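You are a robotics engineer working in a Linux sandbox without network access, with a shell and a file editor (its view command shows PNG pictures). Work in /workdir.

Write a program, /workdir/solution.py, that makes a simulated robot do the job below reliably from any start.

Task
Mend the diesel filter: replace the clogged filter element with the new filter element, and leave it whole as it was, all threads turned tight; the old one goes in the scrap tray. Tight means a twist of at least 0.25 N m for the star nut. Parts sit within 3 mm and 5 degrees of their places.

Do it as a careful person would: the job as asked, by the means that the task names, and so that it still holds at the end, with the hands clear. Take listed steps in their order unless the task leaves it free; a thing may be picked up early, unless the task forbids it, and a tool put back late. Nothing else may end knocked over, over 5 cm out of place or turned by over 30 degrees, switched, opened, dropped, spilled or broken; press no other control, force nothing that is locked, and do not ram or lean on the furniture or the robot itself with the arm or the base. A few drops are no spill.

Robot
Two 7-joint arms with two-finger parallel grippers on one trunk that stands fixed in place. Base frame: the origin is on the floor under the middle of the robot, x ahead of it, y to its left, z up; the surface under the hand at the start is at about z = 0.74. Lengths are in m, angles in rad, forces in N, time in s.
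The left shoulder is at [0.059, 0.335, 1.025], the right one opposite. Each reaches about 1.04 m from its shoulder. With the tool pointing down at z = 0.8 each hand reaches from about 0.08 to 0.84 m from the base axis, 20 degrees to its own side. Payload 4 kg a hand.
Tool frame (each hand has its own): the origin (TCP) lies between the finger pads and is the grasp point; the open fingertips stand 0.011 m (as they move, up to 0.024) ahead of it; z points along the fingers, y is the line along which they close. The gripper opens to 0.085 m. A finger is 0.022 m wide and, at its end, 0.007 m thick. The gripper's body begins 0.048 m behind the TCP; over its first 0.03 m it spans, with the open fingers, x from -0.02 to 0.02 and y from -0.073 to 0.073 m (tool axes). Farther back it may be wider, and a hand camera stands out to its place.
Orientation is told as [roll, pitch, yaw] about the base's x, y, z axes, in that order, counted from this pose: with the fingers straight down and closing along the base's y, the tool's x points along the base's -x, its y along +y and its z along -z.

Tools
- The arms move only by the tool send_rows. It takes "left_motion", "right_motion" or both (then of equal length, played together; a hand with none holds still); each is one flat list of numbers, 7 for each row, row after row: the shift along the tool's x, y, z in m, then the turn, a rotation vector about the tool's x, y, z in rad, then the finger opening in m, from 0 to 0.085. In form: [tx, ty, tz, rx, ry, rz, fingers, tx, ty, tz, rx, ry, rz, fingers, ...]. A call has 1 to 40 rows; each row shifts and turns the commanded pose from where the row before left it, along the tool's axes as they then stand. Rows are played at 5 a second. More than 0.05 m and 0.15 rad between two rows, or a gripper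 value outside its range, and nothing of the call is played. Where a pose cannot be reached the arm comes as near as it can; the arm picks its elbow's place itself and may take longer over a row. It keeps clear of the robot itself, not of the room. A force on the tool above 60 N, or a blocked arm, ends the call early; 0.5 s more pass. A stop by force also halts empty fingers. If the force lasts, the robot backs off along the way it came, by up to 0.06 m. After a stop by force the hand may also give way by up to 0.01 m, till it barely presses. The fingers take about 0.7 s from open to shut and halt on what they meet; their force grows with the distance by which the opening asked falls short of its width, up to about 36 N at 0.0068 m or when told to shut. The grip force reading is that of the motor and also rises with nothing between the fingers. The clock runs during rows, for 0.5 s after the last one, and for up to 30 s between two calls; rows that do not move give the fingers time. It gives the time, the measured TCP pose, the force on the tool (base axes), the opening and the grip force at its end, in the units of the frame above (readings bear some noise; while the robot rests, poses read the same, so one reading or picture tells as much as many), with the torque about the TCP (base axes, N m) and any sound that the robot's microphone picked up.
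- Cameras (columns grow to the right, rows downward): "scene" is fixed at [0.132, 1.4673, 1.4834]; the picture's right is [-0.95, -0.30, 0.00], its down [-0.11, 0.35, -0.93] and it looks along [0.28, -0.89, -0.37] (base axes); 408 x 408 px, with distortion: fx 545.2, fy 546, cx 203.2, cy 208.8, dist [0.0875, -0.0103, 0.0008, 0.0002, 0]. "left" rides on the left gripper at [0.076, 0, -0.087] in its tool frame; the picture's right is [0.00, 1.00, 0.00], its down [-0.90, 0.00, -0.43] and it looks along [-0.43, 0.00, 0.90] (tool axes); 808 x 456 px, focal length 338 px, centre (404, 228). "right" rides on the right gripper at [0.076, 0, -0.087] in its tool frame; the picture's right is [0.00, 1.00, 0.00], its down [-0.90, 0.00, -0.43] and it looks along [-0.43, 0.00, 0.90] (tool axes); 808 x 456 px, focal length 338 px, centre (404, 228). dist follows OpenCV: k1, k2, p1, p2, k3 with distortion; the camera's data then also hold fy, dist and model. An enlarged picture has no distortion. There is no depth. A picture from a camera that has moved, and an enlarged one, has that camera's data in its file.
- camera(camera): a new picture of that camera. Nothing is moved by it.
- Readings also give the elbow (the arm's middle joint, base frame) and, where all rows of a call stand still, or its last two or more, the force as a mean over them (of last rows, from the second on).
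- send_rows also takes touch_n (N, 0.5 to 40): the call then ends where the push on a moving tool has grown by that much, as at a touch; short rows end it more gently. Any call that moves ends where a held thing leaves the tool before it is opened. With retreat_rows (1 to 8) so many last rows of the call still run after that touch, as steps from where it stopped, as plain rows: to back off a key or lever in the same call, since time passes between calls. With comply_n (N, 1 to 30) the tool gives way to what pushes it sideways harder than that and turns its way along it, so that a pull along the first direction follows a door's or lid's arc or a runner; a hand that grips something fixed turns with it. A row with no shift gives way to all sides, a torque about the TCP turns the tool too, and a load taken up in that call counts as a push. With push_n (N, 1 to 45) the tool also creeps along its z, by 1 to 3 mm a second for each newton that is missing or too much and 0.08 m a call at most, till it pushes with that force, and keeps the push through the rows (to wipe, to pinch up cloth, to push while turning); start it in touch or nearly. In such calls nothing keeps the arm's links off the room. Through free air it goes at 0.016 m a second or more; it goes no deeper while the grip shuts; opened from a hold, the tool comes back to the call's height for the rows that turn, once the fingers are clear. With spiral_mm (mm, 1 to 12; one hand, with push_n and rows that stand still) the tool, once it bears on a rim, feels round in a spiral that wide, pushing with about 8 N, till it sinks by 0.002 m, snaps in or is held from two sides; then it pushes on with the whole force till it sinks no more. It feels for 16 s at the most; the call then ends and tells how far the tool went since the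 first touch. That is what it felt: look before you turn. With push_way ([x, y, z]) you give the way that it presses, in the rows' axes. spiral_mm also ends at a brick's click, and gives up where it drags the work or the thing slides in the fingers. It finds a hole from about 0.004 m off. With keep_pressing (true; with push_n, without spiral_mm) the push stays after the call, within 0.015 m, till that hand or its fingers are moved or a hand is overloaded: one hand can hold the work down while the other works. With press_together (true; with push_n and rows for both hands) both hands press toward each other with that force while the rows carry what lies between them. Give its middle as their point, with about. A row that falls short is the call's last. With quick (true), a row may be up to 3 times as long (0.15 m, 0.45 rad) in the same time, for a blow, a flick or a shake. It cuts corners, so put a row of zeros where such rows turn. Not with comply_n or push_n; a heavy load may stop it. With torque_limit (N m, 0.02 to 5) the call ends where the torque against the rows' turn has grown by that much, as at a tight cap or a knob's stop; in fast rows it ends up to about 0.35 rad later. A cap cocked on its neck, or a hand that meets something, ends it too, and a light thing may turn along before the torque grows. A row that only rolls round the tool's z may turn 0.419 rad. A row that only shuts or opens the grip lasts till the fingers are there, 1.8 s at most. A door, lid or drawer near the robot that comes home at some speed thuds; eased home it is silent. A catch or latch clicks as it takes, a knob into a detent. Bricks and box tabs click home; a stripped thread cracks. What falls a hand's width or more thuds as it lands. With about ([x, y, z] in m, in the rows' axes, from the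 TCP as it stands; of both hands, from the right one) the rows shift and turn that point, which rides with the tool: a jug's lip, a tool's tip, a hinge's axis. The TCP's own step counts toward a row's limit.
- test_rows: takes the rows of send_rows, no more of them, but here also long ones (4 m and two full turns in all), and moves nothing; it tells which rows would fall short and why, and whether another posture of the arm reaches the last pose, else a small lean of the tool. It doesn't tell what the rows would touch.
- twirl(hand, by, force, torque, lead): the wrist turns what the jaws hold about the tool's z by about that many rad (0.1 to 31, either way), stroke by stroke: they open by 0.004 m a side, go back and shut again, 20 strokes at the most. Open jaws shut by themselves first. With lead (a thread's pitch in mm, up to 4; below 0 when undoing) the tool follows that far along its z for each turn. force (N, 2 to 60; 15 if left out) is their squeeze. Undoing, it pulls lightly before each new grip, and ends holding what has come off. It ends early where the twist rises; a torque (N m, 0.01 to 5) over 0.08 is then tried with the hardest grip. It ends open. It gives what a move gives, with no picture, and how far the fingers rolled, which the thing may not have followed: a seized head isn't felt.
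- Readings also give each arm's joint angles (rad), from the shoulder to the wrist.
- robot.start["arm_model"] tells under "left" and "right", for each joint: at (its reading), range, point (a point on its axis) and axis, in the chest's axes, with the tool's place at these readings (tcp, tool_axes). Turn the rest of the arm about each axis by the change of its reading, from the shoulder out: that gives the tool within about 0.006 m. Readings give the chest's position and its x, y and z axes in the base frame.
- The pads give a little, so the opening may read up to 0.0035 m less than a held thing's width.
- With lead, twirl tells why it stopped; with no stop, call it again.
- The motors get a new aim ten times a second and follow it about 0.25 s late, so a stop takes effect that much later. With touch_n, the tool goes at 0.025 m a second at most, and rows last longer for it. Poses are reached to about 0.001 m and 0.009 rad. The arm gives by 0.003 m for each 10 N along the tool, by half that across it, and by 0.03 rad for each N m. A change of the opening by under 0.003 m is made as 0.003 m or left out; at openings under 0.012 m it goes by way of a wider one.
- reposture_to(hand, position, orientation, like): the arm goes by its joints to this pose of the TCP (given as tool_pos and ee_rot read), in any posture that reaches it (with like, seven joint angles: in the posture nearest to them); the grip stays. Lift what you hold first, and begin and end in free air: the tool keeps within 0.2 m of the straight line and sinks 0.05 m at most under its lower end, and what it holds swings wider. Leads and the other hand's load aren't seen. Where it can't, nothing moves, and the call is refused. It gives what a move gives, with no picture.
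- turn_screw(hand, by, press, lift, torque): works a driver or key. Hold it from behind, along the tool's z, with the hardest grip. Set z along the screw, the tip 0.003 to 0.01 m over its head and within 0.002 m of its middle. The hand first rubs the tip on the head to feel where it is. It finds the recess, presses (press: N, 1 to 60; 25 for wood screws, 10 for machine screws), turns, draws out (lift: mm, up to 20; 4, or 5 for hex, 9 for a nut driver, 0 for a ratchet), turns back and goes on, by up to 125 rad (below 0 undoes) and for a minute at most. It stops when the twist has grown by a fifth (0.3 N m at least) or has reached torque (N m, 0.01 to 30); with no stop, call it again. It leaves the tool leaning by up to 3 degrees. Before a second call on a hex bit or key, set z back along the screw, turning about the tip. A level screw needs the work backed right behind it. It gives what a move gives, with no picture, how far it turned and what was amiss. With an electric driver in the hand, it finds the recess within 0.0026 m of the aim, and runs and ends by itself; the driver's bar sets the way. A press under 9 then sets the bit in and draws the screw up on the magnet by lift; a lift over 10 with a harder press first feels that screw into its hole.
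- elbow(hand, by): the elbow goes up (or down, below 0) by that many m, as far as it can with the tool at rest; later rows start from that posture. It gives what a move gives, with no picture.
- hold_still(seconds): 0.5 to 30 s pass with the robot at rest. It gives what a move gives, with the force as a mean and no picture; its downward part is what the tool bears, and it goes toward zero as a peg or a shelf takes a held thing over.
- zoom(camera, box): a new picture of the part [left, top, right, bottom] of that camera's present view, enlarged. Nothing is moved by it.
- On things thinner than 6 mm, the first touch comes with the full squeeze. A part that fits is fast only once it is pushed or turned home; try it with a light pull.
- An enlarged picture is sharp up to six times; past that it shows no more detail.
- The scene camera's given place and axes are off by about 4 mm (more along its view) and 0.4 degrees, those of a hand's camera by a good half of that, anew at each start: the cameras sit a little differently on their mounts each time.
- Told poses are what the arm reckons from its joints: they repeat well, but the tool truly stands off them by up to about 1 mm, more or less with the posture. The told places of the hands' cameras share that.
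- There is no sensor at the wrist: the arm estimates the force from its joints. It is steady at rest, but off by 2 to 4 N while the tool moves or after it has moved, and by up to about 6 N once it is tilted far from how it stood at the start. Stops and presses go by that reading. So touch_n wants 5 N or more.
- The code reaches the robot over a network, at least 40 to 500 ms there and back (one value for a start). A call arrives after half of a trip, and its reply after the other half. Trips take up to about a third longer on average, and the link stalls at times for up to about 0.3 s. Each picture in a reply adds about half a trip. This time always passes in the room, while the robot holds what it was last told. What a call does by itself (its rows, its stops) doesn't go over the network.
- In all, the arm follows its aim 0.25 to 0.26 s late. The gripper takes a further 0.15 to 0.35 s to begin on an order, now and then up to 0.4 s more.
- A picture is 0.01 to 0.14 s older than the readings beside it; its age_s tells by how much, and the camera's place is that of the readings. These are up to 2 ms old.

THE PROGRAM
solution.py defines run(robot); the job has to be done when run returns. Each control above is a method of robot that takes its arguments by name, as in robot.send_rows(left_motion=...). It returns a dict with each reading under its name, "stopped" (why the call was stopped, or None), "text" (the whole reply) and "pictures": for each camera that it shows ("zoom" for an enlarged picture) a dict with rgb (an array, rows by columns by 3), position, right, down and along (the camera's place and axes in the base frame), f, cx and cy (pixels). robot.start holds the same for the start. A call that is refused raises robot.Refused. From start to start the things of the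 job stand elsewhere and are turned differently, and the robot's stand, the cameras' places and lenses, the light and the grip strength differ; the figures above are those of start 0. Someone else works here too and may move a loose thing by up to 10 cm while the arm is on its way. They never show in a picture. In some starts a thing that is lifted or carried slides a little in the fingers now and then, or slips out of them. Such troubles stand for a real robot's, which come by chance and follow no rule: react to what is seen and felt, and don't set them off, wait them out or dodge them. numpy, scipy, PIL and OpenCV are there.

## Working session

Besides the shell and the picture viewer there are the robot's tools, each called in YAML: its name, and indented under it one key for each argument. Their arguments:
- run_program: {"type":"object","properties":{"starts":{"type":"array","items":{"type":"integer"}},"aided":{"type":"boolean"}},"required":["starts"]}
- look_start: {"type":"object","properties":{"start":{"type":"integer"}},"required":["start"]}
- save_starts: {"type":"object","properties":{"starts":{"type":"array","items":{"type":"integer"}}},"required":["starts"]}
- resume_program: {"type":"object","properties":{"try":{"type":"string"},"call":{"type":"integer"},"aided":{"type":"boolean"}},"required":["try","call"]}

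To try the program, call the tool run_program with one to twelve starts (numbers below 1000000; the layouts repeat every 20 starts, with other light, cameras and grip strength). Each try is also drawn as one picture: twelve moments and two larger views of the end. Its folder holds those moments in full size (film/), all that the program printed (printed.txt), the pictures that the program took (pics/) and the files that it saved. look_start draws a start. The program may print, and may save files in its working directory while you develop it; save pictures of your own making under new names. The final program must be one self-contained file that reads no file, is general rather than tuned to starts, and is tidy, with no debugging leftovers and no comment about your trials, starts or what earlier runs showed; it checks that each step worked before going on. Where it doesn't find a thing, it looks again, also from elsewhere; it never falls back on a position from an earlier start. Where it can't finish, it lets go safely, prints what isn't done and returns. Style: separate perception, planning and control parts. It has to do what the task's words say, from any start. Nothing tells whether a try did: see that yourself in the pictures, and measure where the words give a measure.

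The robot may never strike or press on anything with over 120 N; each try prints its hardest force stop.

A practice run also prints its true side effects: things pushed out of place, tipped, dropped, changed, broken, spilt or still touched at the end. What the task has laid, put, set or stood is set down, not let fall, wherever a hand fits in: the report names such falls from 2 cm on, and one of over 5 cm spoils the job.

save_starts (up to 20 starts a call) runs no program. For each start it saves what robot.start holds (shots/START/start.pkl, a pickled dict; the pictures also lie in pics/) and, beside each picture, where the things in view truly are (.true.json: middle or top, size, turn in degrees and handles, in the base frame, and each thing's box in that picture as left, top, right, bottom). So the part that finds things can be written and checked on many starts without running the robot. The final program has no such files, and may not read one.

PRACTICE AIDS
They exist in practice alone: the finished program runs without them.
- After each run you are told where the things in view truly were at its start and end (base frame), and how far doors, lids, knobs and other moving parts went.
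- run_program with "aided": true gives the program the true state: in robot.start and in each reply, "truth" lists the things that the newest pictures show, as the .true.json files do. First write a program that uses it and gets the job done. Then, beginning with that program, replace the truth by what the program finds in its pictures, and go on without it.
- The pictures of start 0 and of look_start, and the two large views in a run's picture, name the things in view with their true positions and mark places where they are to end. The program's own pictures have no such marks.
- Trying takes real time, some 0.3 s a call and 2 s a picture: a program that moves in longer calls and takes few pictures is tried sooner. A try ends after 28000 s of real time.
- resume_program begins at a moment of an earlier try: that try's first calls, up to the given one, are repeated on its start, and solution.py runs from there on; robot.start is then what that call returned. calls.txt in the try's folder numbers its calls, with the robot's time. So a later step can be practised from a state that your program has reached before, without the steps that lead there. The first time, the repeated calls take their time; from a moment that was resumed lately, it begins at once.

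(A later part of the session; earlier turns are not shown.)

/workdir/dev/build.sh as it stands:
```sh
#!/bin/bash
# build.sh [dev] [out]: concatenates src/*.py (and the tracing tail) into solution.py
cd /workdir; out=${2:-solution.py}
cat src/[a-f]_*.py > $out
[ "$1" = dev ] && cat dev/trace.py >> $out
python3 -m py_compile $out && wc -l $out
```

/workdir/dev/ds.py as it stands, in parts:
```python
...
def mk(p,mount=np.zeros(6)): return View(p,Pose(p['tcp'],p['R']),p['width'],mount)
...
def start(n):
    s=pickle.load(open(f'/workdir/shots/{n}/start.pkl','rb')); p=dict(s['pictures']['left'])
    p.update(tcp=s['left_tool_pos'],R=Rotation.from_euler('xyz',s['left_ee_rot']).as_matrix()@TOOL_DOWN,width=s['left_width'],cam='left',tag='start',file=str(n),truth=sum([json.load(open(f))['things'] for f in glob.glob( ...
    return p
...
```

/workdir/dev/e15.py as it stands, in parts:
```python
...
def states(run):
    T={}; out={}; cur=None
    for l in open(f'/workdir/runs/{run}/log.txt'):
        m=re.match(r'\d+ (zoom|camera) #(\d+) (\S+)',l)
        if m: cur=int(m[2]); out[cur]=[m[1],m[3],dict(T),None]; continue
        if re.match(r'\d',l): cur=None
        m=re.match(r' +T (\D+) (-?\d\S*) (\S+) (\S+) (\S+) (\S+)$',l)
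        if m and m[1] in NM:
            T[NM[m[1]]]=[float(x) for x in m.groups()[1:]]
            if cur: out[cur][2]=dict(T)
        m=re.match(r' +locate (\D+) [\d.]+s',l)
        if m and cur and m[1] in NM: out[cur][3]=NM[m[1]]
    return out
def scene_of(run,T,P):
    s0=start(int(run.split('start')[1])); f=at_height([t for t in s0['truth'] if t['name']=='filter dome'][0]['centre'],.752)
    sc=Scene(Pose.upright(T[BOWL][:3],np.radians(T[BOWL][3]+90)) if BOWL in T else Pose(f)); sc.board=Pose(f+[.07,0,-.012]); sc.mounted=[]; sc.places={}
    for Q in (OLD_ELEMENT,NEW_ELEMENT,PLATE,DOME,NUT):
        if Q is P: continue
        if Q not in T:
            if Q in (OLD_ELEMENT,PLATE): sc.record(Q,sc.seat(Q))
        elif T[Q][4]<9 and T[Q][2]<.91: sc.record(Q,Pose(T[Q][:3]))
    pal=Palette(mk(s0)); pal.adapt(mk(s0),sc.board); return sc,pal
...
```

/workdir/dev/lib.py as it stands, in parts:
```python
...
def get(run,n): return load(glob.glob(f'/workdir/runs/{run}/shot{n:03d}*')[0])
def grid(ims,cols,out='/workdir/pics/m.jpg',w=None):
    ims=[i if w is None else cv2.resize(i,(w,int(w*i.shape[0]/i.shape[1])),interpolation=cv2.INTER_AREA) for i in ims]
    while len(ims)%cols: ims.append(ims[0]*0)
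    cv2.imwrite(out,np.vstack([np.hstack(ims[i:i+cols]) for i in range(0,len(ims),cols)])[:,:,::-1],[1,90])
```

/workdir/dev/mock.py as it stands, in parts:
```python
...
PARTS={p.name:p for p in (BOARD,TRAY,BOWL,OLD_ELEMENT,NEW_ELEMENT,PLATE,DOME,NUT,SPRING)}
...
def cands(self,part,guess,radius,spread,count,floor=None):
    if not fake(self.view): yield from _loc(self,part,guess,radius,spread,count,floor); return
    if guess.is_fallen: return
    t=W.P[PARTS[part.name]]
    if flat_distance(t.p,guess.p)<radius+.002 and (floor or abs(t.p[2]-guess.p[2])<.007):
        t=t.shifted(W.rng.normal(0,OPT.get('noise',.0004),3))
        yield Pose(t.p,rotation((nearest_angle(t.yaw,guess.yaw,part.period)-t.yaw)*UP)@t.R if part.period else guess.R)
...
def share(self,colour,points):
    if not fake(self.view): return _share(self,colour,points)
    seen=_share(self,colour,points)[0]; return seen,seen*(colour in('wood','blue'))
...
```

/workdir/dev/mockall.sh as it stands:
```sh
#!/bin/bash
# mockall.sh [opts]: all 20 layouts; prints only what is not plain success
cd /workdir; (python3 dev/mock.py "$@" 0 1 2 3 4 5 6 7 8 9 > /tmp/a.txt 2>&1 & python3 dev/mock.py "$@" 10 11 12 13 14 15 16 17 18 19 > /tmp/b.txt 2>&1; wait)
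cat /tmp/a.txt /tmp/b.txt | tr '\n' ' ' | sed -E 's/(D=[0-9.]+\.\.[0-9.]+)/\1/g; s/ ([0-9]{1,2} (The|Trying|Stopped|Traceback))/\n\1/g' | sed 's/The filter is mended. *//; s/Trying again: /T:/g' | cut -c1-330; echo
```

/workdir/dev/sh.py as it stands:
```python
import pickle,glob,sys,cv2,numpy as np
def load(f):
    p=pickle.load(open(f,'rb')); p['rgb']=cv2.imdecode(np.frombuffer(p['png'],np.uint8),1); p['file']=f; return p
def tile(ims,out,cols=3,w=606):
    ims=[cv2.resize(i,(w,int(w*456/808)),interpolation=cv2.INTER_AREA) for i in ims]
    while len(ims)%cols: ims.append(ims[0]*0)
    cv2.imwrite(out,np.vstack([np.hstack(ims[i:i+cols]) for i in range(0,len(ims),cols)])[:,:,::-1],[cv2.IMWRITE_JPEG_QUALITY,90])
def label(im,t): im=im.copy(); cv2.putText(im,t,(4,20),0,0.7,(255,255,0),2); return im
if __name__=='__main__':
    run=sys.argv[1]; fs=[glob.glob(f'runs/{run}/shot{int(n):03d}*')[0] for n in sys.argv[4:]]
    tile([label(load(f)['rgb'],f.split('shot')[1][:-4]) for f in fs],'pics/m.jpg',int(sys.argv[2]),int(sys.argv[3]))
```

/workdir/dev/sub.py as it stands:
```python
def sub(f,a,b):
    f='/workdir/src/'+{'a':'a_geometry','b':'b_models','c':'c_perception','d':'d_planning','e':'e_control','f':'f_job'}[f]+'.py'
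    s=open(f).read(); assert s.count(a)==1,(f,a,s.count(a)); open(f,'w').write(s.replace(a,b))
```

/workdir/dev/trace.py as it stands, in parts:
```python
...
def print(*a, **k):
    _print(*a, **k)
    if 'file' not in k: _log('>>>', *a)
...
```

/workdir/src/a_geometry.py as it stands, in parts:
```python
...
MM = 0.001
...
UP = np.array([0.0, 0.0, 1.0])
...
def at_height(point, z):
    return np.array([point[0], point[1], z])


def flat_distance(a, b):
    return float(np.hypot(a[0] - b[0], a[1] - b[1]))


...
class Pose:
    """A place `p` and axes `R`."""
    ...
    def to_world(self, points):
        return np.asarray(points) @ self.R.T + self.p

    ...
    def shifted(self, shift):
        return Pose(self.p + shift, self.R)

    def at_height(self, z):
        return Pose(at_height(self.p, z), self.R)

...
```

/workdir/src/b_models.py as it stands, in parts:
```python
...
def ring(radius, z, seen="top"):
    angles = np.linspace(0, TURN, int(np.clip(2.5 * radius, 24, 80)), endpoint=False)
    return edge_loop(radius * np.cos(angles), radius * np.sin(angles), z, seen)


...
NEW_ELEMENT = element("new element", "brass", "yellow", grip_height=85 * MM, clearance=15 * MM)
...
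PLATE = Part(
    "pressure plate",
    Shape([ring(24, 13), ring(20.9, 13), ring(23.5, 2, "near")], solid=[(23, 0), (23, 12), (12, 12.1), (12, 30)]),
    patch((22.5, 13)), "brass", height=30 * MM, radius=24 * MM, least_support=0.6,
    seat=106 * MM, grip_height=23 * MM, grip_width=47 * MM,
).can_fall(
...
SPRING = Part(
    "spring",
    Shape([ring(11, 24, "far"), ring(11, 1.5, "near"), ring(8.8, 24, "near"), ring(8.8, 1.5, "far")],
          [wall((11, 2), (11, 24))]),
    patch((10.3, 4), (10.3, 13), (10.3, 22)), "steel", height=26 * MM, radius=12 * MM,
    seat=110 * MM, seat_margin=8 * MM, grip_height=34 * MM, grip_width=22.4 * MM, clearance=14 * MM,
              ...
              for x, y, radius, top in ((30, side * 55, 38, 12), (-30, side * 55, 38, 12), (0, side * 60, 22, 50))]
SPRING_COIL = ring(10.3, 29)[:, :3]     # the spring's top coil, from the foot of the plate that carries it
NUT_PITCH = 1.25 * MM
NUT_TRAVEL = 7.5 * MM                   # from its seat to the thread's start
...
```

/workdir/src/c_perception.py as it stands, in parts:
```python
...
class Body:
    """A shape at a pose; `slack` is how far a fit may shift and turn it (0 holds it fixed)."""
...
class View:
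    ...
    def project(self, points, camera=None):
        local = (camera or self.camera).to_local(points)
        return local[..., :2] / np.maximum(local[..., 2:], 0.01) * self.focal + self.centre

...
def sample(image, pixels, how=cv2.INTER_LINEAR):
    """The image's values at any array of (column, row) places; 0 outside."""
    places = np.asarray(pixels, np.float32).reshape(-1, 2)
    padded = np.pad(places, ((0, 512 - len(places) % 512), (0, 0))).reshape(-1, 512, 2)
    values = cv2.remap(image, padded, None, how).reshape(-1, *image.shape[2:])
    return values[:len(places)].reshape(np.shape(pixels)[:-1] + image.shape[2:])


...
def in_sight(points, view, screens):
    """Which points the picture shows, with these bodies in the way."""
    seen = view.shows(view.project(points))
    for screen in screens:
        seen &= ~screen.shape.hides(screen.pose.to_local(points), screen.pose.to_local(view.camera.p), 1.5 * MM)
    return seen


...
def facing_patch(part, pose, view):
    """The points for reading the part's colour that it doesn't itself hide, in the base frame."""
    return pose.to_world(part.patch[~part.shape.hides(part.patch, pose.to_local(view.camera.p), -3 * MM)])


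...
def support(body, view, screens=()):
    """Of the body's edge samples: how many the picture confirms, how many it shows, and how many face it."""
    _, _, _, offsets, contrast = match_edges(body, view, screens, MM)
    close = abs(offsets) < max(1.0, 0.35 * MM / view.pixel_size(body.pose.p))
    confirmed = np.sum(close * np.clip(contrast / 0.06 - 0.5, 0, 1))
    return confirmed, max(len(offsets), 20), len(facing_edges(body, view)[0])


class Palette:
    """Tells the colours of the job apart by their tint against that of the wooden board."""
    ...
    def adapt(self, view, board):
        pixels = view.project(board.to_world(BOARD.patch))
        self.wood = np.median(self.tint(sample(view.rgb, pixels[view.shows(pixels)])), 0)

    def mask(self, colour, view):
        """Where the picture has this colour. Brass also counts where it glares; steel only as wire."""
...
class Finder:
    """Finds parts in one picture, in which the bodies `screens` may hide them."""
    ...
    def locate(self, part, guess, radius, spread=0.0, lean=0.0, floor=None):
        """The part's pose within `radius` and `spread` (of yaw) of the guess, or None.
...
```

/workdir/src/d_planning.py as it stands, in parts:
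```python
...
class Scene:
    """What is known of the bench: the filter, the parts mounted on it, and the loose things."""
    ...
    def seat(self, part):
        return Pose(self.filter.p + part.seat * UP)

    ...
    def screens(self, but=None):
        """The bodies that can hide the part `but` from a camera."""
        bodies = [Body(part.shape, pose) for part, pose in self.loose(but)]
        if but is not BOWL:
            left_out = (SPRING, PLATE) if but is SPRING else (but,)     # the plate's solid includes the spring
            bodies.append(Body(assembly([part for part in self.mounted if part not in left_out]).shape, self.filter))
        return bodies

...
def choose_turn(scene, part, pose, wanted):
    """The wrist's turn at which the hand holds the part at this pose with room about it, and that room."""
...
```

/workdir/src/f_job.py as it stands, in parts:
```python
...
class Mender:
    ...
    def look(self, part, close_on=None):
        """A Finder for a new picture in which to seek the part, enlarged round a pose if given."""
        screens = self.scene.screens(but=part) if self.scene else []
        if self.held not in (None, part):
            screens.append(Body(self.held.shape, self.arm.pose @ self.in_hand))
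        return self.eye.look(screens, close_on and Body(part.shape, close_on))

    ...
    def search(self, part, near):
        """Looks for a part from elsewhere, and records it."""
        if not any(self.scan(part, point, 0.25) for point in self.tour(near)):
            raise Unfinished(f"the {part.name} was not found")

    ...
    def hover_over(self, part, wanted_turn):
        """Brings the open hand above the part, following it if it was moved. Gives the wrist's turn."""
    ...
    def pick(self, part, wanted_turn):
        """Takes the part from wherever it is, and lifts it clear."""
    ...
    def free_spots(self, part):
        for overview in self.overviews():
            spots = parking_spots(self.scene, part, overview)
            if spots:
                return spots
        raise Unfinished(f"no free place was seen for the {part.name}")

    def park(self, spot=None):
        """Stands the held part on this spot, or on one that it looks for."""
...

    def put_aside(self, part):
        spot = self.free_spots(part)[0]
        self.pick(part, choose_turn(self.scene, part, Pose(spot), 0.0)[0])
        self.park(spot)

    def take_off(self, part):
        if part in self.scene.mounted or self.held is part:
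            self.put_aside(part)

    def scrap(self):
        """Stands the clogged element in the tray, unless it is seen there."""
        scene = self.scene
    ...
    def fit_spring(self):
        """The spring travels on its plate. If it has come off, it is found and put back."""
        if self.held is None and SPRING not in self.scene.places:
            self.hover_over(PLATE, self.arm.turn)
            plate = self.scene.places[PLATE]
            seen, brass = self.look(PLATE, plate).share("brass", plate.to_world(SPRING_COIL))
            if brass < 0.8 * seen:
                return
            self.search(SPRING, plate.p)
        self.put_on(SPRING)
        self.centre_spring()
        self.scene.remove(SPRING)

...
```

```bash
cd /workdir; ls runs/*/shot*_fit_spring.pkl | wc -l; ls runs/*/shot*_fit_spring.pkl | sed 's/runs\///; s/_start/_/; s/\/shot/:/; s/_fit_spring.pkl//' | tr '\n' ' '; echo; cat dev/v.py; cat dev/lib.py; grep -H "share brass" runs/*/log.txt | sed 's/runs\///; s/\/log.txt: *share brass//' | tr '\n' ';'
```

```text
99
022_1:045 022_3:045 022_4:049 022_6:045 023_20:045 023_25:045 023_28:045 023_29:045 023_30:045 023_32:049 023_33:049 023_35:051 023_36:045 023_37:045 023_39:045 027_29:045 027_31:045 027_42:045 027_44:045 027_47:047 027_48:045 027_50:045 027_53:047 027_54:045 027_56:045 027_57:045 027_58:045 028_60:045 028_62:061 028_63:045 028_64:045 028_65:052 028_66:045 028_67:045 028_68:045 028_69:045 028_70:045 028_71:071 030_41:048 030_43:056 030_45:047 030_72:047 030_73:045 030_74:045 030_75:046 030_76:053 030_78:047 030_79:052 031_40:130 031_46:053 031_47:045 031_49:047 031_73:045 031_74:051 031_75:054 031_76:048 031_77:052 031_78:047 031_79:052 032_46:056 032_50:045 032_51:047 032_52:045 032_53:054 032_54:075 032_56:061 032_57:068 032_76:047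 032_79:052 033_5000:045 033_5001:045 033_5002:045 033_5003:045 033_5004:045 033_5005:047 033_5006:045 033_5007:045 033_5008:045 033_5009:045 033_5010:045 033_5011:045 034_41:046 034_44:045 034_47:045 034_49:045 034_52:051 034_58:045 034_63:045 034_75:045 035_53:066 035_55:061 035_59:054 035_61:045 035_62:053 035_65:059 035_66:052 035_67:046 035_68:045 035_69:052 
# v.py cols width run:shot ... -> pics/m.jpg
from lib import *
from sh import tile,label
tile([label(get(a.split(':')[0].replace('_','_start'),int(a.split(':')[1]))['rgb'],a) for a in sys.argv[3:]],'/workdir/pics/m.jpg',int(sys.argv[1]),int(sys.argv[2]))
import sys,glob,pickle,cv2,numpy as np
sys.path.insert(0,'/workdir/dev')
from sh import load
def use(g,*names):
    for n in names: exec(compile(open(glob.glob(f'/workdir/src/{n}_*.py')[0]).read(),n,'exec'),g)
def T(p,n):
    for t in p['truth'] or []:
        if t['name']==n: return t
def get(run,n): return load(glob.glob(f'/workdir/runs/{run}/shot{n:03d}*')[0])
def grid(ims,cols,out='/workdir/pics/m.jpg',w=None):
    ims=[i if w is None else cv2.resize(i,(w,int(w*i.shape[0]/i.shape[1])),interpolation=cv2.INTER_AREA) for i in ims]
    while len(ims)%cols: ims.append(ims[0]*0)
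    cv2.imwrite(out,np.vstack([np.hstack(ims[i:i+cols]) for i in range(0,len(ims),cols)])[:,:,::-1],[1,90])
018_start1 0.80 0.24;018_start2 0.80 0.24;018_start6 0.80 0.10;018_start7 0.80 0.02;022_start1 0.80 0.15;022_start3 0.80 0.11;022_start4 0.76 0.22;022_start6 0.80 0.21;023_start20 0.80 0.10;023_start25 0.80 0.15;023_start28 0.80 0.10;023_start29 0.80 0.03;023_start30 0.80 0.12;023_start32 0.76 0.16;023_start33 0.76 0.16;023_start35 0.80 0.08;023_start36 0.76 0.26;023_start37 0.80 0.18;023_start39 0.80 0.12;027_start29 0.80 0.05;027_start31 0.80 0.05;027_start42 0.80 0.08;027_start44 0.80 0.21;027_start47 0.80 0.27;027_start48 0.80 0.26;027_start50 0.80 0.15;027_start53 0.80 0.08;027_start54 0.80 0.03;027_start56 0.80 0.07;027_start57 0.80 0.19;027_start58 0.80 0.01;028_start60 0.80 0.18;028_start62 0.80 0.05;028_start63 0.80 0.05;028_start64 0.76 0.25;028_start65 0.80 0.14;028_start66 0.80 0.11;028_start67 0.80 0.27;028_start68 0.80 0.21;028_start69 0.80 0.05;028_start70 0.80 0.11;028_start71 0.80 0.77;030_start41 0.80 0.07;030_start43 0.80 0.14;030_start45 0.80 0.06;030_start72 0.80 0.13;030_start73 0.80 0.16;030_start74 0.80 0.05;030_start75 0.80 0.20;030_start76 0.80 0.80;030_start78 0.80 0.18;030_start79 0.80 0.80;031_start40 0.80 0.07;031_start46 0.80 0.08;031_start47 0.80 0.33;031_start49 0.80 0.08;031_start73 0.80 0.14;031_start74 0.80 0.00;031_start75 0.80 0.39;031_start76 0.80 0.74;031_start77 0.80 0.08;031_start78 0.80 0.14;031_start79 0.80 0.65;032_start46 0.80 0.07;032_start50 0.80 0.25;032_start51 0.80 0.05;032_start52 0.80 0.18;032_start53 0.80 0.21;032_start54 0.80 0.72;032_start56 0.76 0.06;032_start57 0.80 0.77;032_start76 0.80 0.78;032_start79 0.80 0.77;033_start5000 0.80 0.08;033_start5001 0.80 0.23;033_start5002 0.80 0.13;033_start5003 0.80 0.02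;033_start5004 0.80 0.25;033_start5005 0.80 0.10;033_start5006 0.80 0.08;033_start5007 0.80 0.24;033_start5008 0.80 0.03;033_start5009 0.80 0.02;033_start5010 0.76 0.19;033_start5011 0.80 0.20;034_start41 0.80 0.04;034_start44 0.80 0.00;034_start47 0.80 0.24;034_start49 0.80 0.00;034_start52 0.80 0.25;034_start58 0.80 0.11;034_start63 0.80 0.31;034_start75 0.80 0.18;035_start53 0.76 0.13;035_start55 0.80 0.73;035_start59 0.80 0.13;035_start61 0.80 0.00;035_start62 0.80 0.24;035_start65 0.80 0.44;035_start66 0.80 0.13;035_start67 0.80 0.21;035_start68 0.80 0.17;035_start69 0.80 0.61;
```

```bash
cd /workdir; python3 - <<'E'
import sys; sys.path.insert(0,'dev')
from lib import *
ims=[]
for a in '035_69:52 035_65:59 035_55:61 031_79:52 031_75:54 031_47:45 033_5000:45 033_5001:45 033_5003:45 033_5010:45 034_44:45 034_63:45'.split():
    p=get(a.split(':')[0].replace('_','_start'),int(a.split(':')[1]))
    im=p['rgb'][60:400,234:574].copy(); cv2.putText(im,a,(4,20),0,.6,(255,255,0),2); ims.append(im)
grid(ims,4)
E
```

```text
(no output)
```

View /workdir/pics/m.jpg

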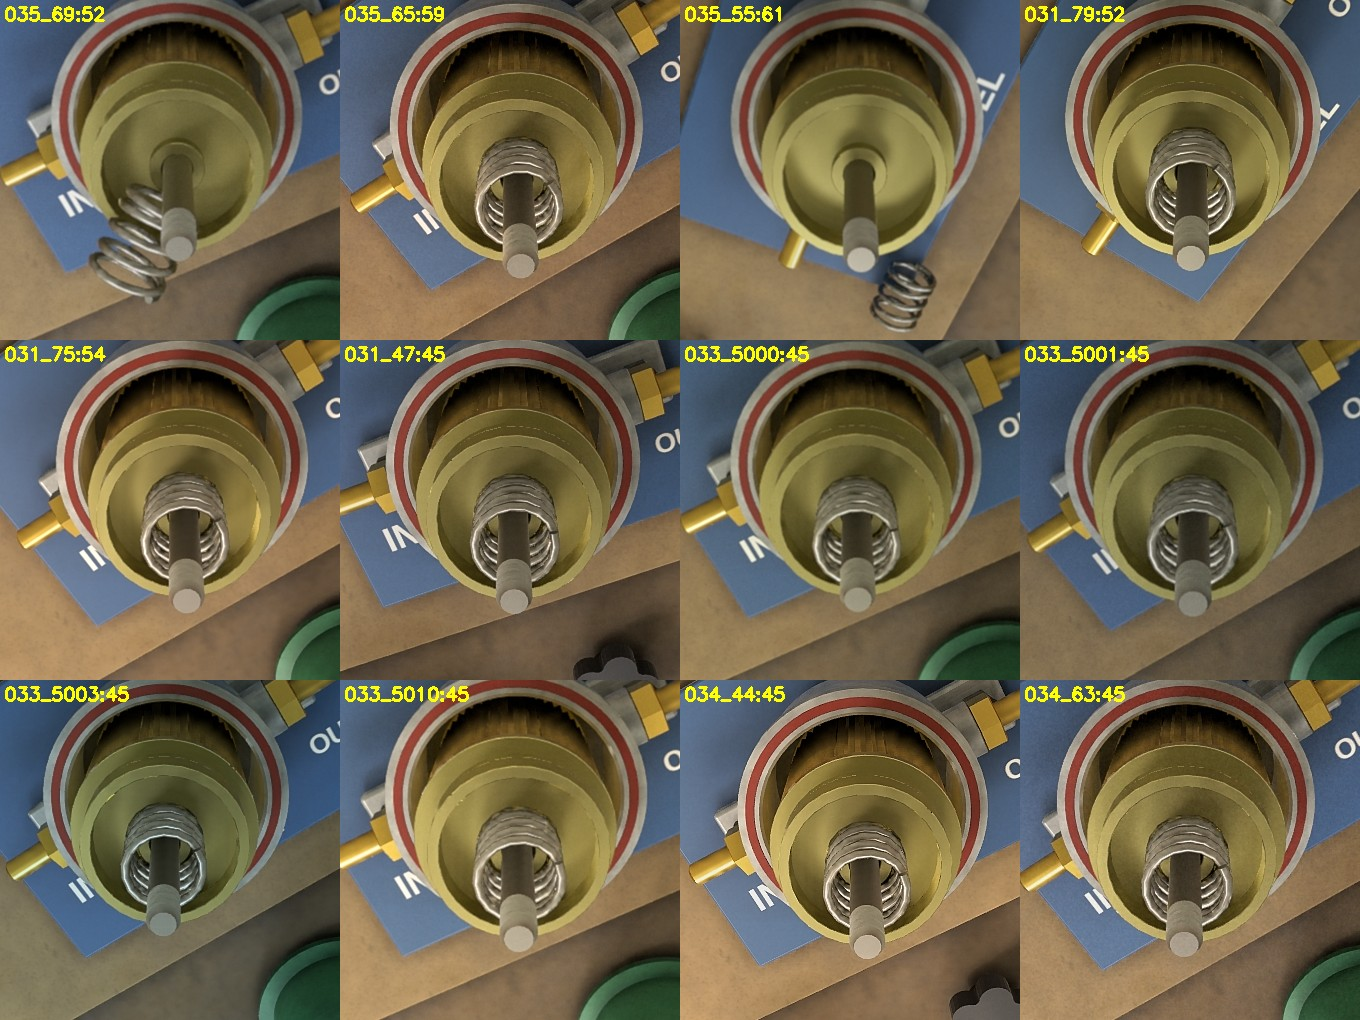

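```bash
cd /workdir/dev; cat > e18.py <<'E'
from e15 import *
import glob
def j2(a):
    run,n=L[a]; p=get(run,n); s0=start(int(run.split('start')[1])%20) if False else None
    log=open(f'/workdir/runs/{run}/log.txt').read(); head=log[:log.index(f' #{n} ')]
    pl=[float(x) for x in re.findall(r'locate pressure plate \S+ (\S+) (\S+) (\S+) yaw',head)[-1]]
    brass=re.search(r'share brass (\S+) (\S+)',log[len(head):]).groups()
    f0=sorted(glob.glob(f'/workdir/runs/{run}/shot*_calibrate.pkl'))
    sc=Scene(Pose(at_height(pl,.752))); sc.mounted=[NEW_ELEMENT,PLATE]; sc.places={Q:sc.seat(Q) for Q in sc.mounted}
    k=int(run.split('start')[1]); 
    s0=start(k); f=at_height([t for t in s0['truth'] if t['name']=='filter dome'][0]['centre'],.752)
    pal=Palette(mk(s0)); pal.adapt(mk(s0),Pose(f+[.07,0,-.012]))
    F=Finder(mk(p,p['mount']),pal,sc.screens(but=SPRING)); o=f'{run[:3]}_{k}:{n} b{brass[1]}'
    g=sc.seat(SPRING)
    P=replace(SPRING,least_support=.1); q=F.locate(P,g,.005)
    if q is None: return o+' None'
    a,b,c=support(Body(P.shape,q),F.view,F.screens)
    pts=facing_patch(P,q,F.view); pts=pts[in_sight(pts,F.view,F.screens)]; col=np.mean(sample(F.mask('steel'),F.view.project(pts)))
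    return o+f' s{a/b:.2f} v{b/c:.2f} c{col:.2f} d{flat_distance(q.p,g.p)*1e3:.1f} z{(q.p-g.p)[2]*1e3:.1f}'
L=[(f.split('/')[3],int(f.split('shot')[1][:3])) for f in sorted(glob.glob('/workdir/runs/*/shot*_fit_spring.pkl'))]
L=[(r,n) for r,n in L if int(r.split('start')[1])<80]
with mp.Pool(2) as pool: R=pool.map(j2,range(len(L)),1)
for i in range(0,len(R),3): print(' | '.join(R[i:i+3]))
E
time python3 e18.py
```

```text
022_1:45 b0.15 s0.77 v0.84 c0.97 d0.8 z2.2 | 022_3:45 b0.11 s0.80 v0.84 c0.73 d1.6 z3.4 | 022_4:49 b0.22 s0.79 v0.86 c0.86 d1.5 z3.2
022_6:45 b0.21 s0.89 v0.84 c0.81 d1.6 z4.8 | 023_20:45 b0.10 s0.84 v0.86 c0.52 d1.0 z4.8 | 023_25:45 b0.15 s0.83 v0.84 c0.88 d0.8 z4.2
023_28:45 b0.10 s0.77 v0.84 c0.80 d0.7 z0.4 | 023_29:45 b0.03 s0.86 v0.86 c0.57 d1.9 z4.5 | 023_30:45 b0.12 s0.85 v0.83 c0.58 d1.1 z5.1
023_32:49 b0.16 s0.85 v0.86 c0.68 d0.6 z1.5 | 023_33:49 b0.16 s0.88 v0.86 c0.94 d0.5 z1.7 | 023_35:51 b0.08 s0.84 v0.84 c1.00 d0.8 z2.7
023_36:45 b0.26 s0.92 v0.84 c1.00 d1.6 z3.5 | 023_37:45 b0.18 s0.85 v0.86 c0.57 d1.6 z5.2 | 023_39:45 b0.12 s0.86 v0.84 c0.64 d1.0 z5.1
027_29:45 b0.05 s0.84 v0.86 c0.57 d1.8 z4.7 | 027_31:45 b0.05 s0.83 v0.84 c0.82 d1.2 z2.4 | 027_42:45 b0.08 s0.87 v0.84 c0.60 d1.6 z4.5
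027_44:45 b0.21 s0.88 v0.86 c0.96 d2.0 z4.6 | 027_47:47 b0.27 s0.79 v0.84 c0.85 d0.8 z1.1 | 027_48:45 b0.26 s0.80 v0.86 c0.55 d1.7 z4.4
027_50:45 b0.15 s0.85 v0.83 c0.57 d0.6 z1.4 | 027_53:47 b0.08 s0.81 v0.86 c0.92 d1.0 z3.6 | 027_54:45 b0.03 s0.80 v0.84 c0.68 d0.7 z1.5
027_56:45 b0.07 s0.91 v0.86 c0.90 d1.6 z4.5 | 027_57:45 b0.19 s0.92 v0.86 c0.56 d1.7 z4.6 | 027_58:45 b0.01 s0.79 v0.83 c0.54 d1.3 z3.5
028_60:45 b0.18 s0.79 v0.83 c0.64 d0.6 z3.3 | 028_62:61 b0.05 s0.85 v0.86 c0.70 d1.8 z4.7 | 028_63:45 b0.05 s0.86 v0.84 c0.88 d1.9 z4.4
028_64:45 b0.25 s0.86 v0.86 c0.98 d1.2 z1.8 | 028_65:52 b0.14 s0.78 v0.86 c0.91 d0.4 z0.4 | 028_66:45 b0.11 s0.86 v0.86 c0.95 d0.4 z1.0
028_67:45 b0.27 s0.86 v0.84 c0.68 d1.5 z4.7 | 028_68:45 b0.21 s0.80 v0.86 c0.90 d1.0 z2.2 | 028_69:45 b0.05 s0.83 v0.84 c0.58 d1.9 z4.4
028_70:45 b0.11 s0.84 v0.86 c0.52 d1.4 z4.9 | 028_71:71 b0.77 None | 030_41:48 b0.07 s0.85 v0.86 c0.85 d2.1 z4.5
030_43:56 b0.14 s0.82 v0.84 c0.79 d1.0 z5.1 | 030_45:47 b0.06 s0.78 v0.86 c0.63 d0.3 z3.0 | 030_72:47 b0.13 s0.83 v0.84 c0.57 d1.3 z5.1
030_73:45 b0.16 s0.89 v0.86 c1.00 d1.5 z4.5 | 030_74:45 b0.05 s0.83 v0.86 c0.65 d2.3 z4.7 | 030_75:46 b0.20 s0.89 v0.84 c0.75 d1.9 z4.6
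030_76:53 b0.80 None | 030_78:47 b0.18 s0.92 v0.84 c0.91 d2.0 z4.0 | 030_79:52 b0.80 None
031_40:130 b0.07 s0.77 v0.86 c0.86 d1.0 z3.0 | 031_46:53 b0.08 s0.88 v0.86 c0.96 d1.7 z3.7 | 031_47:45 b0.33 s0.76 v0.84 c0.90 d1.3 z2.6
031_49:47 b0.08 s0.89 v0.84 c0.63 d1.4 z4.8 | 031_73:45 b0.14 s0.85 v0.86 c0.88 d2.2 z4.0 | 031_74:51 b0.00 s0.86 v0.84 c0.65 d0.8 z1.1
031_75:54 b0.39 s0.79 v0.86 c0.81 d1.6 z4.1 | 031_76:48 b0.74 None | 031_77:52 b0.08 s0.89 v0.83 c0.58 d1.5 z4.8
031_78:47 b0.14 s0.84 v0.84 c0.96 d0.3 z1.3 | 031_79:52 b0.65 s0.90 v0.86 c0.90 d2.7 z5.3 | 032_46:56 b0.07 s0.81 v0.84 c0.93 d0.6 z0.6
032_50:45 b0.25 s0.79 v0.86 c0.64 d0.7 z0.9 | 032_51:47 b0.05 s0.81 v0.86 c0.87 d1.1 z3.3 | 032_52:45 b0.18 s0.81 v0.86 c0.73 d0.9 z2.4
032_53:54 b0.21 s0.80 v0.86 c0.82 d1.4 z2.8 | 032_54:75 b0.72 None | 032_56:61 b0.06 s0.82 v0.84 c0.88 d1.7 z3.6
032_57:68 b0.77 None | 032_76:47 b0.78 None | 032_79:52 b0.77 None
034_41:46 b0.04 s0.88 v0.86 c0.80 d2.0 z4.1 | 034_44:45 b0.00 s0.92 v0.86 c0.99 d1.4 z2.4 | 034_47:45 b0.24 s0.80 v0.84 c0.98 d1.2 z2.8
034_49:45 b0.00 s0.80 v0.86 c0.89 d1.5 z4.2 | 034_52:51 b0.25 s0.75 v0.86 c0.87 d1.4 z2.7 | 034_58:45 b0.11 s0.70 v0.86 c0.65 d0.8 z1.6
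034_63:45 b0.31 s0.91 v0.84 c0.88 d1.8 z3.8 | 034_75:45 b0.18 s0.86 v0.86 c0.82 d1.8 z4.6 | 035_53:66 b0.13 s0.78 v0.84 c0.88 d0.7 z2.8
035_55:61 b0.73 None | 035_59:54 b0.13 s0.82 v0.86 c1.00 d0.9 z3.8 | 035_61:45 b0.00 s0.78 v0.84 c0.96 d1.1 z2.9
035_62:53 b0.24 s0.84 v0.84 c0.76 d2.4 z4.0 | 035_65:59 b0.44 s0.83 v0.84 c0.98 d2.0 z4.6 | 035_66:52 b0.13 s0.85 v0.86 c0.92 d1.1 z3.2
035_67:46 b0.21 s0.71 v0.84 c0.75 d0.4 z1.9 | 035_68:45 b0.17 s0.81 v0.84 c1.00 d0.1 z-0.4 | 035_69:52 b0.61 None
real	0m16.260s
user	0m18.492s
sys	0m2.389s
```

```bash
cd /workdir/dev; cat > /tmp/ed.py <<'E'
from sub import sub
sub('f','''        """The spring travels on its plate. If it has come off, it is found and put back."""
        if self.held is None and SPRING not in self.scene.places:
            self.hover_over(PLATE, self.arm.turn)
            plate = self.scene.places[PLATE]
            seen, brass = self.look(PLATE, plate).share("brass", plate.to_world(SPRING_COIL))
            if brass < 0.8 * seen:
                return
            self.search(SPRING, plate.p)
''','''        """The spring travels on its plate. If it isn't seen standing there, it is found and put back."""
        if self.held is None and SPRING not in self.scene.places:
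            self.hover_over(PLATE, self.arm.turn)
            seat = self.scene.seat(SPRING)
            if self.look(SPRING, self.scene.places[PLATE]).locate(SPRING, seat, 5 * MM) is not None:
                return
            self.search(SPRING, seat.p)
''')
sub('b','''SPRING_COIL = ring(10.3, 29)[:, :3]     # the spring's top coil, from the foot of the plate that carries it
''','')
sub('f','''    def put_aside(self, part):
        spot = self.free_spots(part)[0]
        self.pick(part, choose_turn(self.scene, part, Pose(spot), 0.0)[0])
        self.park(spot)

    def take_off(self, part):
        if part in self.scene.mounted or self.held is part:
            self.put_aside(part)
''','''    def take_off(self, part):
        if part in self.scene.mounted or self.held is part:
            spot = self.free_spots(part)[0]
            self.pick(part, choose_turn(self.scene, part, Pose(spot), 0.0)[0])
            self.park(spot)
''')
E
PYTHONPATH=. python3 /tmp/ed.py
python3 - <<'E'
s=open('/workdir/dev/mock.py').read()
s=s.replace("    t=W.P[PARTS[part.name]]\n","    t=W.P[PLATE].shifted(4*MM*UP) if part is SPRING else W.P[PARTS[part.name]]\n")
open('/workdir/dev/mock.py','w').write(s)
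E
cd /workdir; time dev/mockall.sh
```

```text
0 ok=True twist=0.55 sim=542 calls=[247, 66] cpu=14 D=0.459..0.715
1 ok=True twist=0.66 sim=547 calls=[249, 66] cpu=16 D=0.438..0.714
2 ok=True twist=0.61 sim=544 calls=[248, 66] cpu=10 D=0.428..0.713
3 ok=True twist=0.50 sim=542 calls=[246, 66] cpu=12 D=0.418..0.714
4 ok=True twist=0.72 sim=544 calls=[250, 66] cpu=13 D=0.467..0.723
5 ok=True twist=0.50 sim=541 calls=[246, 66] cpu=10 D=0.420..0.713
6 ok=True twist=0.61 sim=543 calls=[248, 66] cpu=11 D=0.446..0.713
7 ok=True twist=0.50 sim=549 calls=[253, 67] cpu=13 D=0.432..0.715
8 ok=True twist=0.50 sim=543 calls=[246, 66] cpu=11 D=0.420..0.683
9 ok=True twist=0.61 sim=543 calls=[250, 67] cpu=13 D=0.458..0.715
10 ok=True twist=0.50 sim=547 calls=[251, 67] cpu=11 D=0.459..0.715
11 ok=True twist=0.61 sim=547 calls=[248, 66] cpu=20 D=0.471..0.715
12 ok=True twist=0.55 sim=550 calls=[254, 67] cpu=11 D=0.461..0.724
13 ok=True twist=0.55 sim=541 calls=[249, 66] cpu=11 D=0.505..0.715
14 ok=True twist=0.55 sim=543 calls=[247, 66] cpu=14 D=0.513..0.715
15 ok=True twist=0.50 sim=541 calls=[246, 66] cpu=10 D=0.430..0.713
16 ok=True twist=0.55 sim=542 calls=[247, 66] cpu=12 D=0.486..0.715
17 ok=True twist=0.66 sim=546 calls=[247, 66] cpu=12 D=0.419..0.684
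18 ok=True twist=0.50 sim=546 calls=[251, 67] cpu=11 D=0.398..0.715
19 ok=True twist=0.72 sim=548 calls=[252, 66] cpu=10 D=0.445..0.713 

real	2m4.499s
user	2m53.106s
sys	0m17.582s
```

```bash
cd /workdir/dev; cat t11.py; cat t12.py; cat inject.py; cat mkinj.py; cat h1.py; cat consts18.py
```

```text
# share of lying domes/elements for which a tipping plan exists
from lib import *
import sys,multiprocessing as mp
use(globals(),'a','b','c','d')
class Over:
    def share(s,c,p): return np.ones(len(p)),np.ones(len(p))
def overlaps(sc,P,pose):
    q=pose.to_world(P.fallen.shape.skin); l=sc.filter.to_local(q); t=sc.places[TRAY].to_local(q)
    if np.any(q[:,2]<sc.floor(q)-1.5*MM): return True
    if np.any((abs(l[:,0])<.012)&(abs(l[:,1])<.08)&(l[:,2]<.048)) or np.any(np.hypot(l[:,0],l[:,1])<.042): return True
    if np.any((abs(t[:,0])<.065)&(abs(t[:,1])<.075)&(t[:,2]<.03)): return True
    return any(np.any(np.hypot(*(q-o.p)[:,:2].T)<Q.radius) for Q,o in sc.loose(but=P) if Q is not TRAY)
def make(n):
    r=np.random.default_rng(n); P=(DOME,NEW_ELEMENT,OLD_ELEMENT)[n%3]; touching=n%2
    f=np.array([r.choice([.535,.535,.585,.635]),r.choice([-.08,.02,.02,.07,.12]),.752])
    sc=Scene(Pose(f)); sc.board=Pose(f+[.07,0,-.012]); sc.record(TRAY,Pose(f+[0,-.265,0])); sc.record(NEW_ELEMENT,Pose(f+[r.uniform(-.09,.01),r.uniform(.14,.29),0]))
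    for Q in (NUT,DOME,PLATE): s=parking_spots(sc,Q,Over())[0]; sc.record(Q,Pose(s))
    if P is not OLD_ELEMENT: sc.record(OLD_ELEMENT,Pose(scrap_spot(sc)))
    if P is DOME: sc.record(NEW_ELEMENT,sc.seat(NEW_ELEMENT)); sc.record(PLATE,sc.seat(PLATE))
    sc.remove(P); R=Rotation.from_euler('yz',(97 if P is DOME else 90,r.uniform(0,360)),degrees=True).as_matrix(); a=r.uniform(0,TURN); u=np.array([np.cos(a),np.sin(a),0])
    for d in np.arange(.08 if touching else r.uniform(.13,.28),.33,.002):
        s=f+d*u; pose=P.resting(R,at_height(s,sc.floor(s)))
        if not overlaps(sc,P,pose): break
    else: return None
    if s[0]>f[0]+.2: return None
    sc.record(P,pose); return sc,P,touching,s-f
def job(n):
    m=make(n)
    if not m: return None
    sc,P,touching,d=m; spots=parking_spots(sc,P,Over())
    k=sum(bool(puts) for g,puts in islice(tipping_plans(sc,P,spots),6))
    return P.name,touching,k,n,d.round(2)[:2].tolist(),sc.filter.p[:2].tolist(),int(np.degrees(np.arctan2(sc.places[P].R[1,2],sc.places[P].R[0,2])))
if __name__=='__main__':
    with mp.Pool(2) as pool: R=[r for r in pool.map(job,range(int(sys.argv[1])),2) if r]
    for name in ('dome','new element','clogged element'):
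        for t in (0,1):
            X=[r for r in R if r[:2]==(name,t)]; print(name,'touching' if t else 'free',sum(r[2]>0 for r in X),'/',len(X),'no plan:',' '.join(f'{r[4]}{r[6]}'.replace(' ','') for r in X if not r[2])[:330])
from t11 import *
import time
def job(n):
    m=make(n)
    if not m: return None
    sc,P,touching,d=m; log=''; t=0
    for i in range(4):
        spots=parking_spots(sc,P,Over())
        if any(puts for g,puts in islice(tipping_plans(sc,P,spots),6)): return P.name,i,True,n,d.round(2)[:2].tolist(),log,t
        t0=time.time(); s=next(shoves(sc,P),None); t=max(t,time.time()-t0)
        if s is None: break
        w=unit(s[1].p-s[0].p); q=sc.places[P]; mid=P.middle(q)+w*.058
        q=P.resting(q.R,at_height(mid,sc.floor(mid))); log+=f' {np.degrees(np.arctan2(w[1],w[0])):.0f}'+'!'*int(overlaps(sc,P,q)); sc.record(P,q)
    return P.name,i,False,n,d.round(2)[:2].tolist(),log,t
if __name__=='__main__':
    with mp.Pool(2) as pool: R=[r for r in pool.map(job,range(int(sys.argv[1])),2) if r]
    print(len(R),'direct',sum(r[1]==0 and r[2] for r in R),'shoved',[sum(r[1]==k and r[2] for r in R) for k in (1,2,3)],'tmax',max(r[6] for r in R))
    for r in R:
        if not r[2] or '!' in r[5] or r[1]>1: print(*r[:6])

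# ---- practice only: lets go of one part in mid-carry, to exercise the recovery ----
_getattr0 = _Proxy.__getattr__
def _getattr1(s, name):
    call = _getattr0(s, name)
    if name != 'send_rows': return call
    def _send(**kw):
        m = kw.get('left_motion'); st = _stack(); M = _M[0]
        key = tuple(np.round(s.start['left_tool_pos'] + s.start['right_tool_pos'], 3).tolist())
        if m and len(m) >= 35 and 'carry/travel' in st and key in _DROPS and M.held is not None:
            word, phase, share = _DROPS[key]
            if word in M.held.name and phase in st:
                del _DROPS[key]
                rows = np.reshape(m, (-1, 7)); j = max(int(len(rows) * share) - 2, 0); rows = rows[:j + 4].copy()
                rows[j:, 6] = min(M.arm.width + .01, .085); _log('INJECT', M.held.name, j)
                call(left_motion=rows.ravel().tolist())
                d = dict(call(left_motion=[0] * 6 + [0.0])); d['stopped'] = 'the held thing left the tool'
                return d
        return call(**kw)
    return _send
_Proxy.__getattr__ = _getattr1
# mkinj.py start:word:phase:share ... -> builds solution.py with injected drops
import sys,pickle,os,numpy as np
D={}
for a in sys.argv[1:]:
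    n,w,ph,sh=a.split(':'); s=pickle.load(open(f'/workdir/shots/{n}/start.pkl','rb')); k=tuple(np.round(s['left_tool_pos']+s['right_tool_pos'],3).tolist()); assert k not in D; D[k]=(w,ph,float(sh))
os.system('/workdir/dev/build.sh dev'); open('/workdir/solution.py','a').write(open('/workdir/dev/inject.py').read()+f'_DROPS = {D}\n')

# ---- harness: resume in a drop experiment of start 18 and stand all parts up ----
def _run(robot):
    d = dict(robot.hold_still(seconds=.5)); d['pictures'] = robot.camera(camera='left')['pictures']; robot.start = d
    m = Mender(robot); m.eye.mount = np.array(MOUNT) * 1e-3; m.eye.palette.wood = np.array(WOOD)
    sc = m.scene = Scene(Pose([.585, .07, .752])); sc.board = Pose([.655, .07, .74]); sc.places[TRAY] = Pose([.585, -.195, .752])
    for P in (PLATE, DOME, NUT): sc.remove(P)
    m.arm.set_fingers(.085); m.arm.rise_to(1.0); m.sight_filter()
    for P, near in PARTS:
        try: m.search(P, np.array([*near, .75]))
        except Unfinished as e: print('X', e)
    for P, near in PARTS:
        try:
            if P in sc.places: m.attempt(lambda: m.approach(P, 0.0)); print('standing', P.name, sc.places[P].p.round(3))
        except Unfinished as e: print('X', e)
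MOUNT = [3.7, 0.4, -3.7, 2.0, -3.3, 9.2]
WOOD = [0.20999999344348907, -0.3709999918937683]
```

```bash
cd /workdir; tail -1 solution.py; grep -H INJECT runs/035*/log.txt | sed 's/runs\///; s/\/log.txt//'
rm -rf dev/old10; cp -r src dev/old10; (dev/mockall.sh slip=0.15 mover=0.01 seed=3 | cut -c1-250)
```

```text
_DROPS = {(0.438, 0.14, 1.099, 0.37, -0.274, 1.18): ('dome', 'stud', 0.6), (0.423, 0.181, 1.137, 0.416, -0.196, 1.133): ('plate', 'stud', 0.6), (0.473, 0.268, 1.092, 0.436, -0.145, 1.108): ('clogged', 'scrap', 0.5), (0.419, 0.19, 1.097, 0.346, -0.148, 1.163): ('dome', 'park', 0.5), (0.397, 0.233, 1.121, 0.434, -0.149, 1.091): ('dome', 'stud', 0.8), (0.4, 0.227, 1.163, 0.434, -0.154, 1.111): ('plate', 'park', 0.5), (0.405, 0.218, 1.146, 0.346, -0.147, 1.167): ('nut', 'park', 0.6), (0.404, 0.219, 1.152, 0.338, -0.166, 1.189): ('new', 'stud', 0.6), (0.404, 0.219, 1.141, 0.356, -0.122, 1.165): ('plate', 'stud', 0.4), (0.468, 0.276, 1.099, 0.455, -0.07, 1.087): ('dome', 'park', 0.7), (0.417, 0.193, 1.104, 0.37, -0.068, 1.164): ('nut', 'stud', 0.7), (0.404, 0.219, 1.135, 0.437, -0.143, 1.132): ('plate', 'park', 0.7)}
035_start53:INJECT dome 4
035_start55:INJECT pressure plate 5
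035_start59:INJECT clogged element 4
035_start60:INJECT dome 3
035_start61:INJECT dome 6
035_start62:INJECT pressure plate 4
035_start64:INJECT star nut 4
035_start65:INJECT new element 5
035_start66:INJECT pressure plate 3
035_start67:INJECT dome 5
035_start68:INJECT star nut 5
035_start69:INJECT pressure plate 4
0 T:a part slipped out of the fingers. T:a part slipped out of the fingers. ok=True twist=0.61 sim=599 calls=[286, 80] cpu=13 D=0.459..0.715
1 T:a part slipped out of the fingers. T:a part slipped out of the fingers. ok=True twist=0.55 sim=616 calls=[285, 78] cpu=11 D=0.438..0.713
2 T:a part slipped out of the fingers. T:a part slipped out of the fingers. T:a part slipped out of the fingers. ok=True twist=0.66 sim=642 calls=[312, 86] cpu=15 D=0.429..0.714 slip dome fell 0.025
3 T:a part slipped out of the fingers. ok=True twist=0.55 sim=576 calls=[267, 73] cpu=12 D=0.418..0.713
4 T:a part slipped out of the fingers. ok=True twist=0.66 sim=574 calls=[268, 72] cpu=14 D=0.453..0.722
5 T:a part slipped out of the fingers. T:a part slipped out of the fingers. T:a part slipped out of the fingers. T:a part slipped out of the fingers. ok=True twist=0.61 sim=676 calls=[324, 90] cpu=14 D=0.420..0.713 slip clogged element fell 0.027
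6 T:a part slipped out of the fingers. T:a part slipped out of the fingers. T:a part slipped out of the fingers. ok=True twist=0.61 sim=643 calls=[309, 87] cpu=16 D=0.444..0.714 slip new element fell 0.020
7 T:a part slipped out of the fingers. ok=True twist=0.66 sim=578 calls=[278, 74] cpu=16 D=0.432..0.715
8 ok=True twist=0.55 sim=544 calls=[247, 66] cpu=15 D=0.420..0.683
9 T:a part slipped out of the fingers. ok=True twist=0.66 sim=576 calls=[274, 74] cpu=16 D=0.458..0.715 slip pressure plate fell 0.059
10 T:a part slipped out of the fingers. ok=True twist=0.66 sim=571 calls=[267, 72] cpu=12 D=0.458..0.715 slip dome fell 0.020
11 T:a part slipped out of the fingers. T:a part slipped out of the fingers. ok=True twist=0.66 sim=592 calls=[288, 80] cpu=16 D=0.472..0.715
12 T:a part slipped out of the fingers. T:a part slipped out of the fingers. T:a part slipped out of the fingers. ok=True twist=0.55 sim=627 calls=[307, 89] cpu=16 D=0.463..0.723
13 ok=True twist=0.66 sim=543 calls=[251, 66] cpu=13 D=0.504..0.715
14 ok=True twist=0.72 sim=547 calls=[250, 66] cpu=11 D=0.513..0.715
15 T:a part slipped out of the fingers. ok=True twist=0.55 sim=582 calls=[280, 78] cpu=17 D=0.445..0.713 slip new element fell 0.060 hand near new element take_off/park/set_down/move hand near new element take_off/park/set_down/lower_to/feel hand nea
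16 T:a part slipped out of the fingers. T:a part slipped out of the fingers. T:a part slipped out of the fingers. T:a part slipped out of the fingers. ok=True twist=0.50 sim=647 calls=[324, 93] cpu=18 D=0.486..0.715 slip dome fell 0.027
17 T:a part slipped out of the fingers. T:a part slipped out of the fingers. ok=True twist=0.72 sim=618 calls=[300, 82] cpu=12 D=0.399..0.684 slip clogged element fell 0.022
18 ok=True twist=0.55 sim=540 calls=[245, 66] cpu=13 D=0.398..0.715
19 T:a part slipped out of the fingers. T:a part slipped out of the fingers. T:a part slipped out of the fingers. T:a part slipped out of the fingers. T:a part slipped out of the fingers. ok=True twist=0.72 sim=707 calls=[348, 98] cpu=17 D=0.445..0.7
```

```bash
cd /workdir; python3 dev/mkinj.py 53:dome:stud:0.6 55:plate:stud:0.6 69:plate:park:0.7 70:dome:stud:0.95 71:dome:park:0.3 72:new:stud:0.85 73:clogged:scrap:0.3 74:plate:stud:0.8 76:plate:park:0.35 77:dome:stud:0.75 78:new:stud:0.7 79:plate:park:0.6; tail -c 300 solution.py
```

```text
2032 solution.py
127): ('plate', 'stud', 0.8), (0.329, 0.184, 1.19, 0.409, -0.209, 1.096): ('plate', 'park', 0.35), (0.38, 0.258, 1.119, 0.453, -0.076, 1.097): ('dome', 'stud', 0.75), (0.411, 0.206, 1.112, 0.349, -0.14, 1.159): ('new', 'stud', 0.7), (0.343, 0.154, 1.179, 0.349, -0.14, 1.17): ('plate', 'park', 0.6)}
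```

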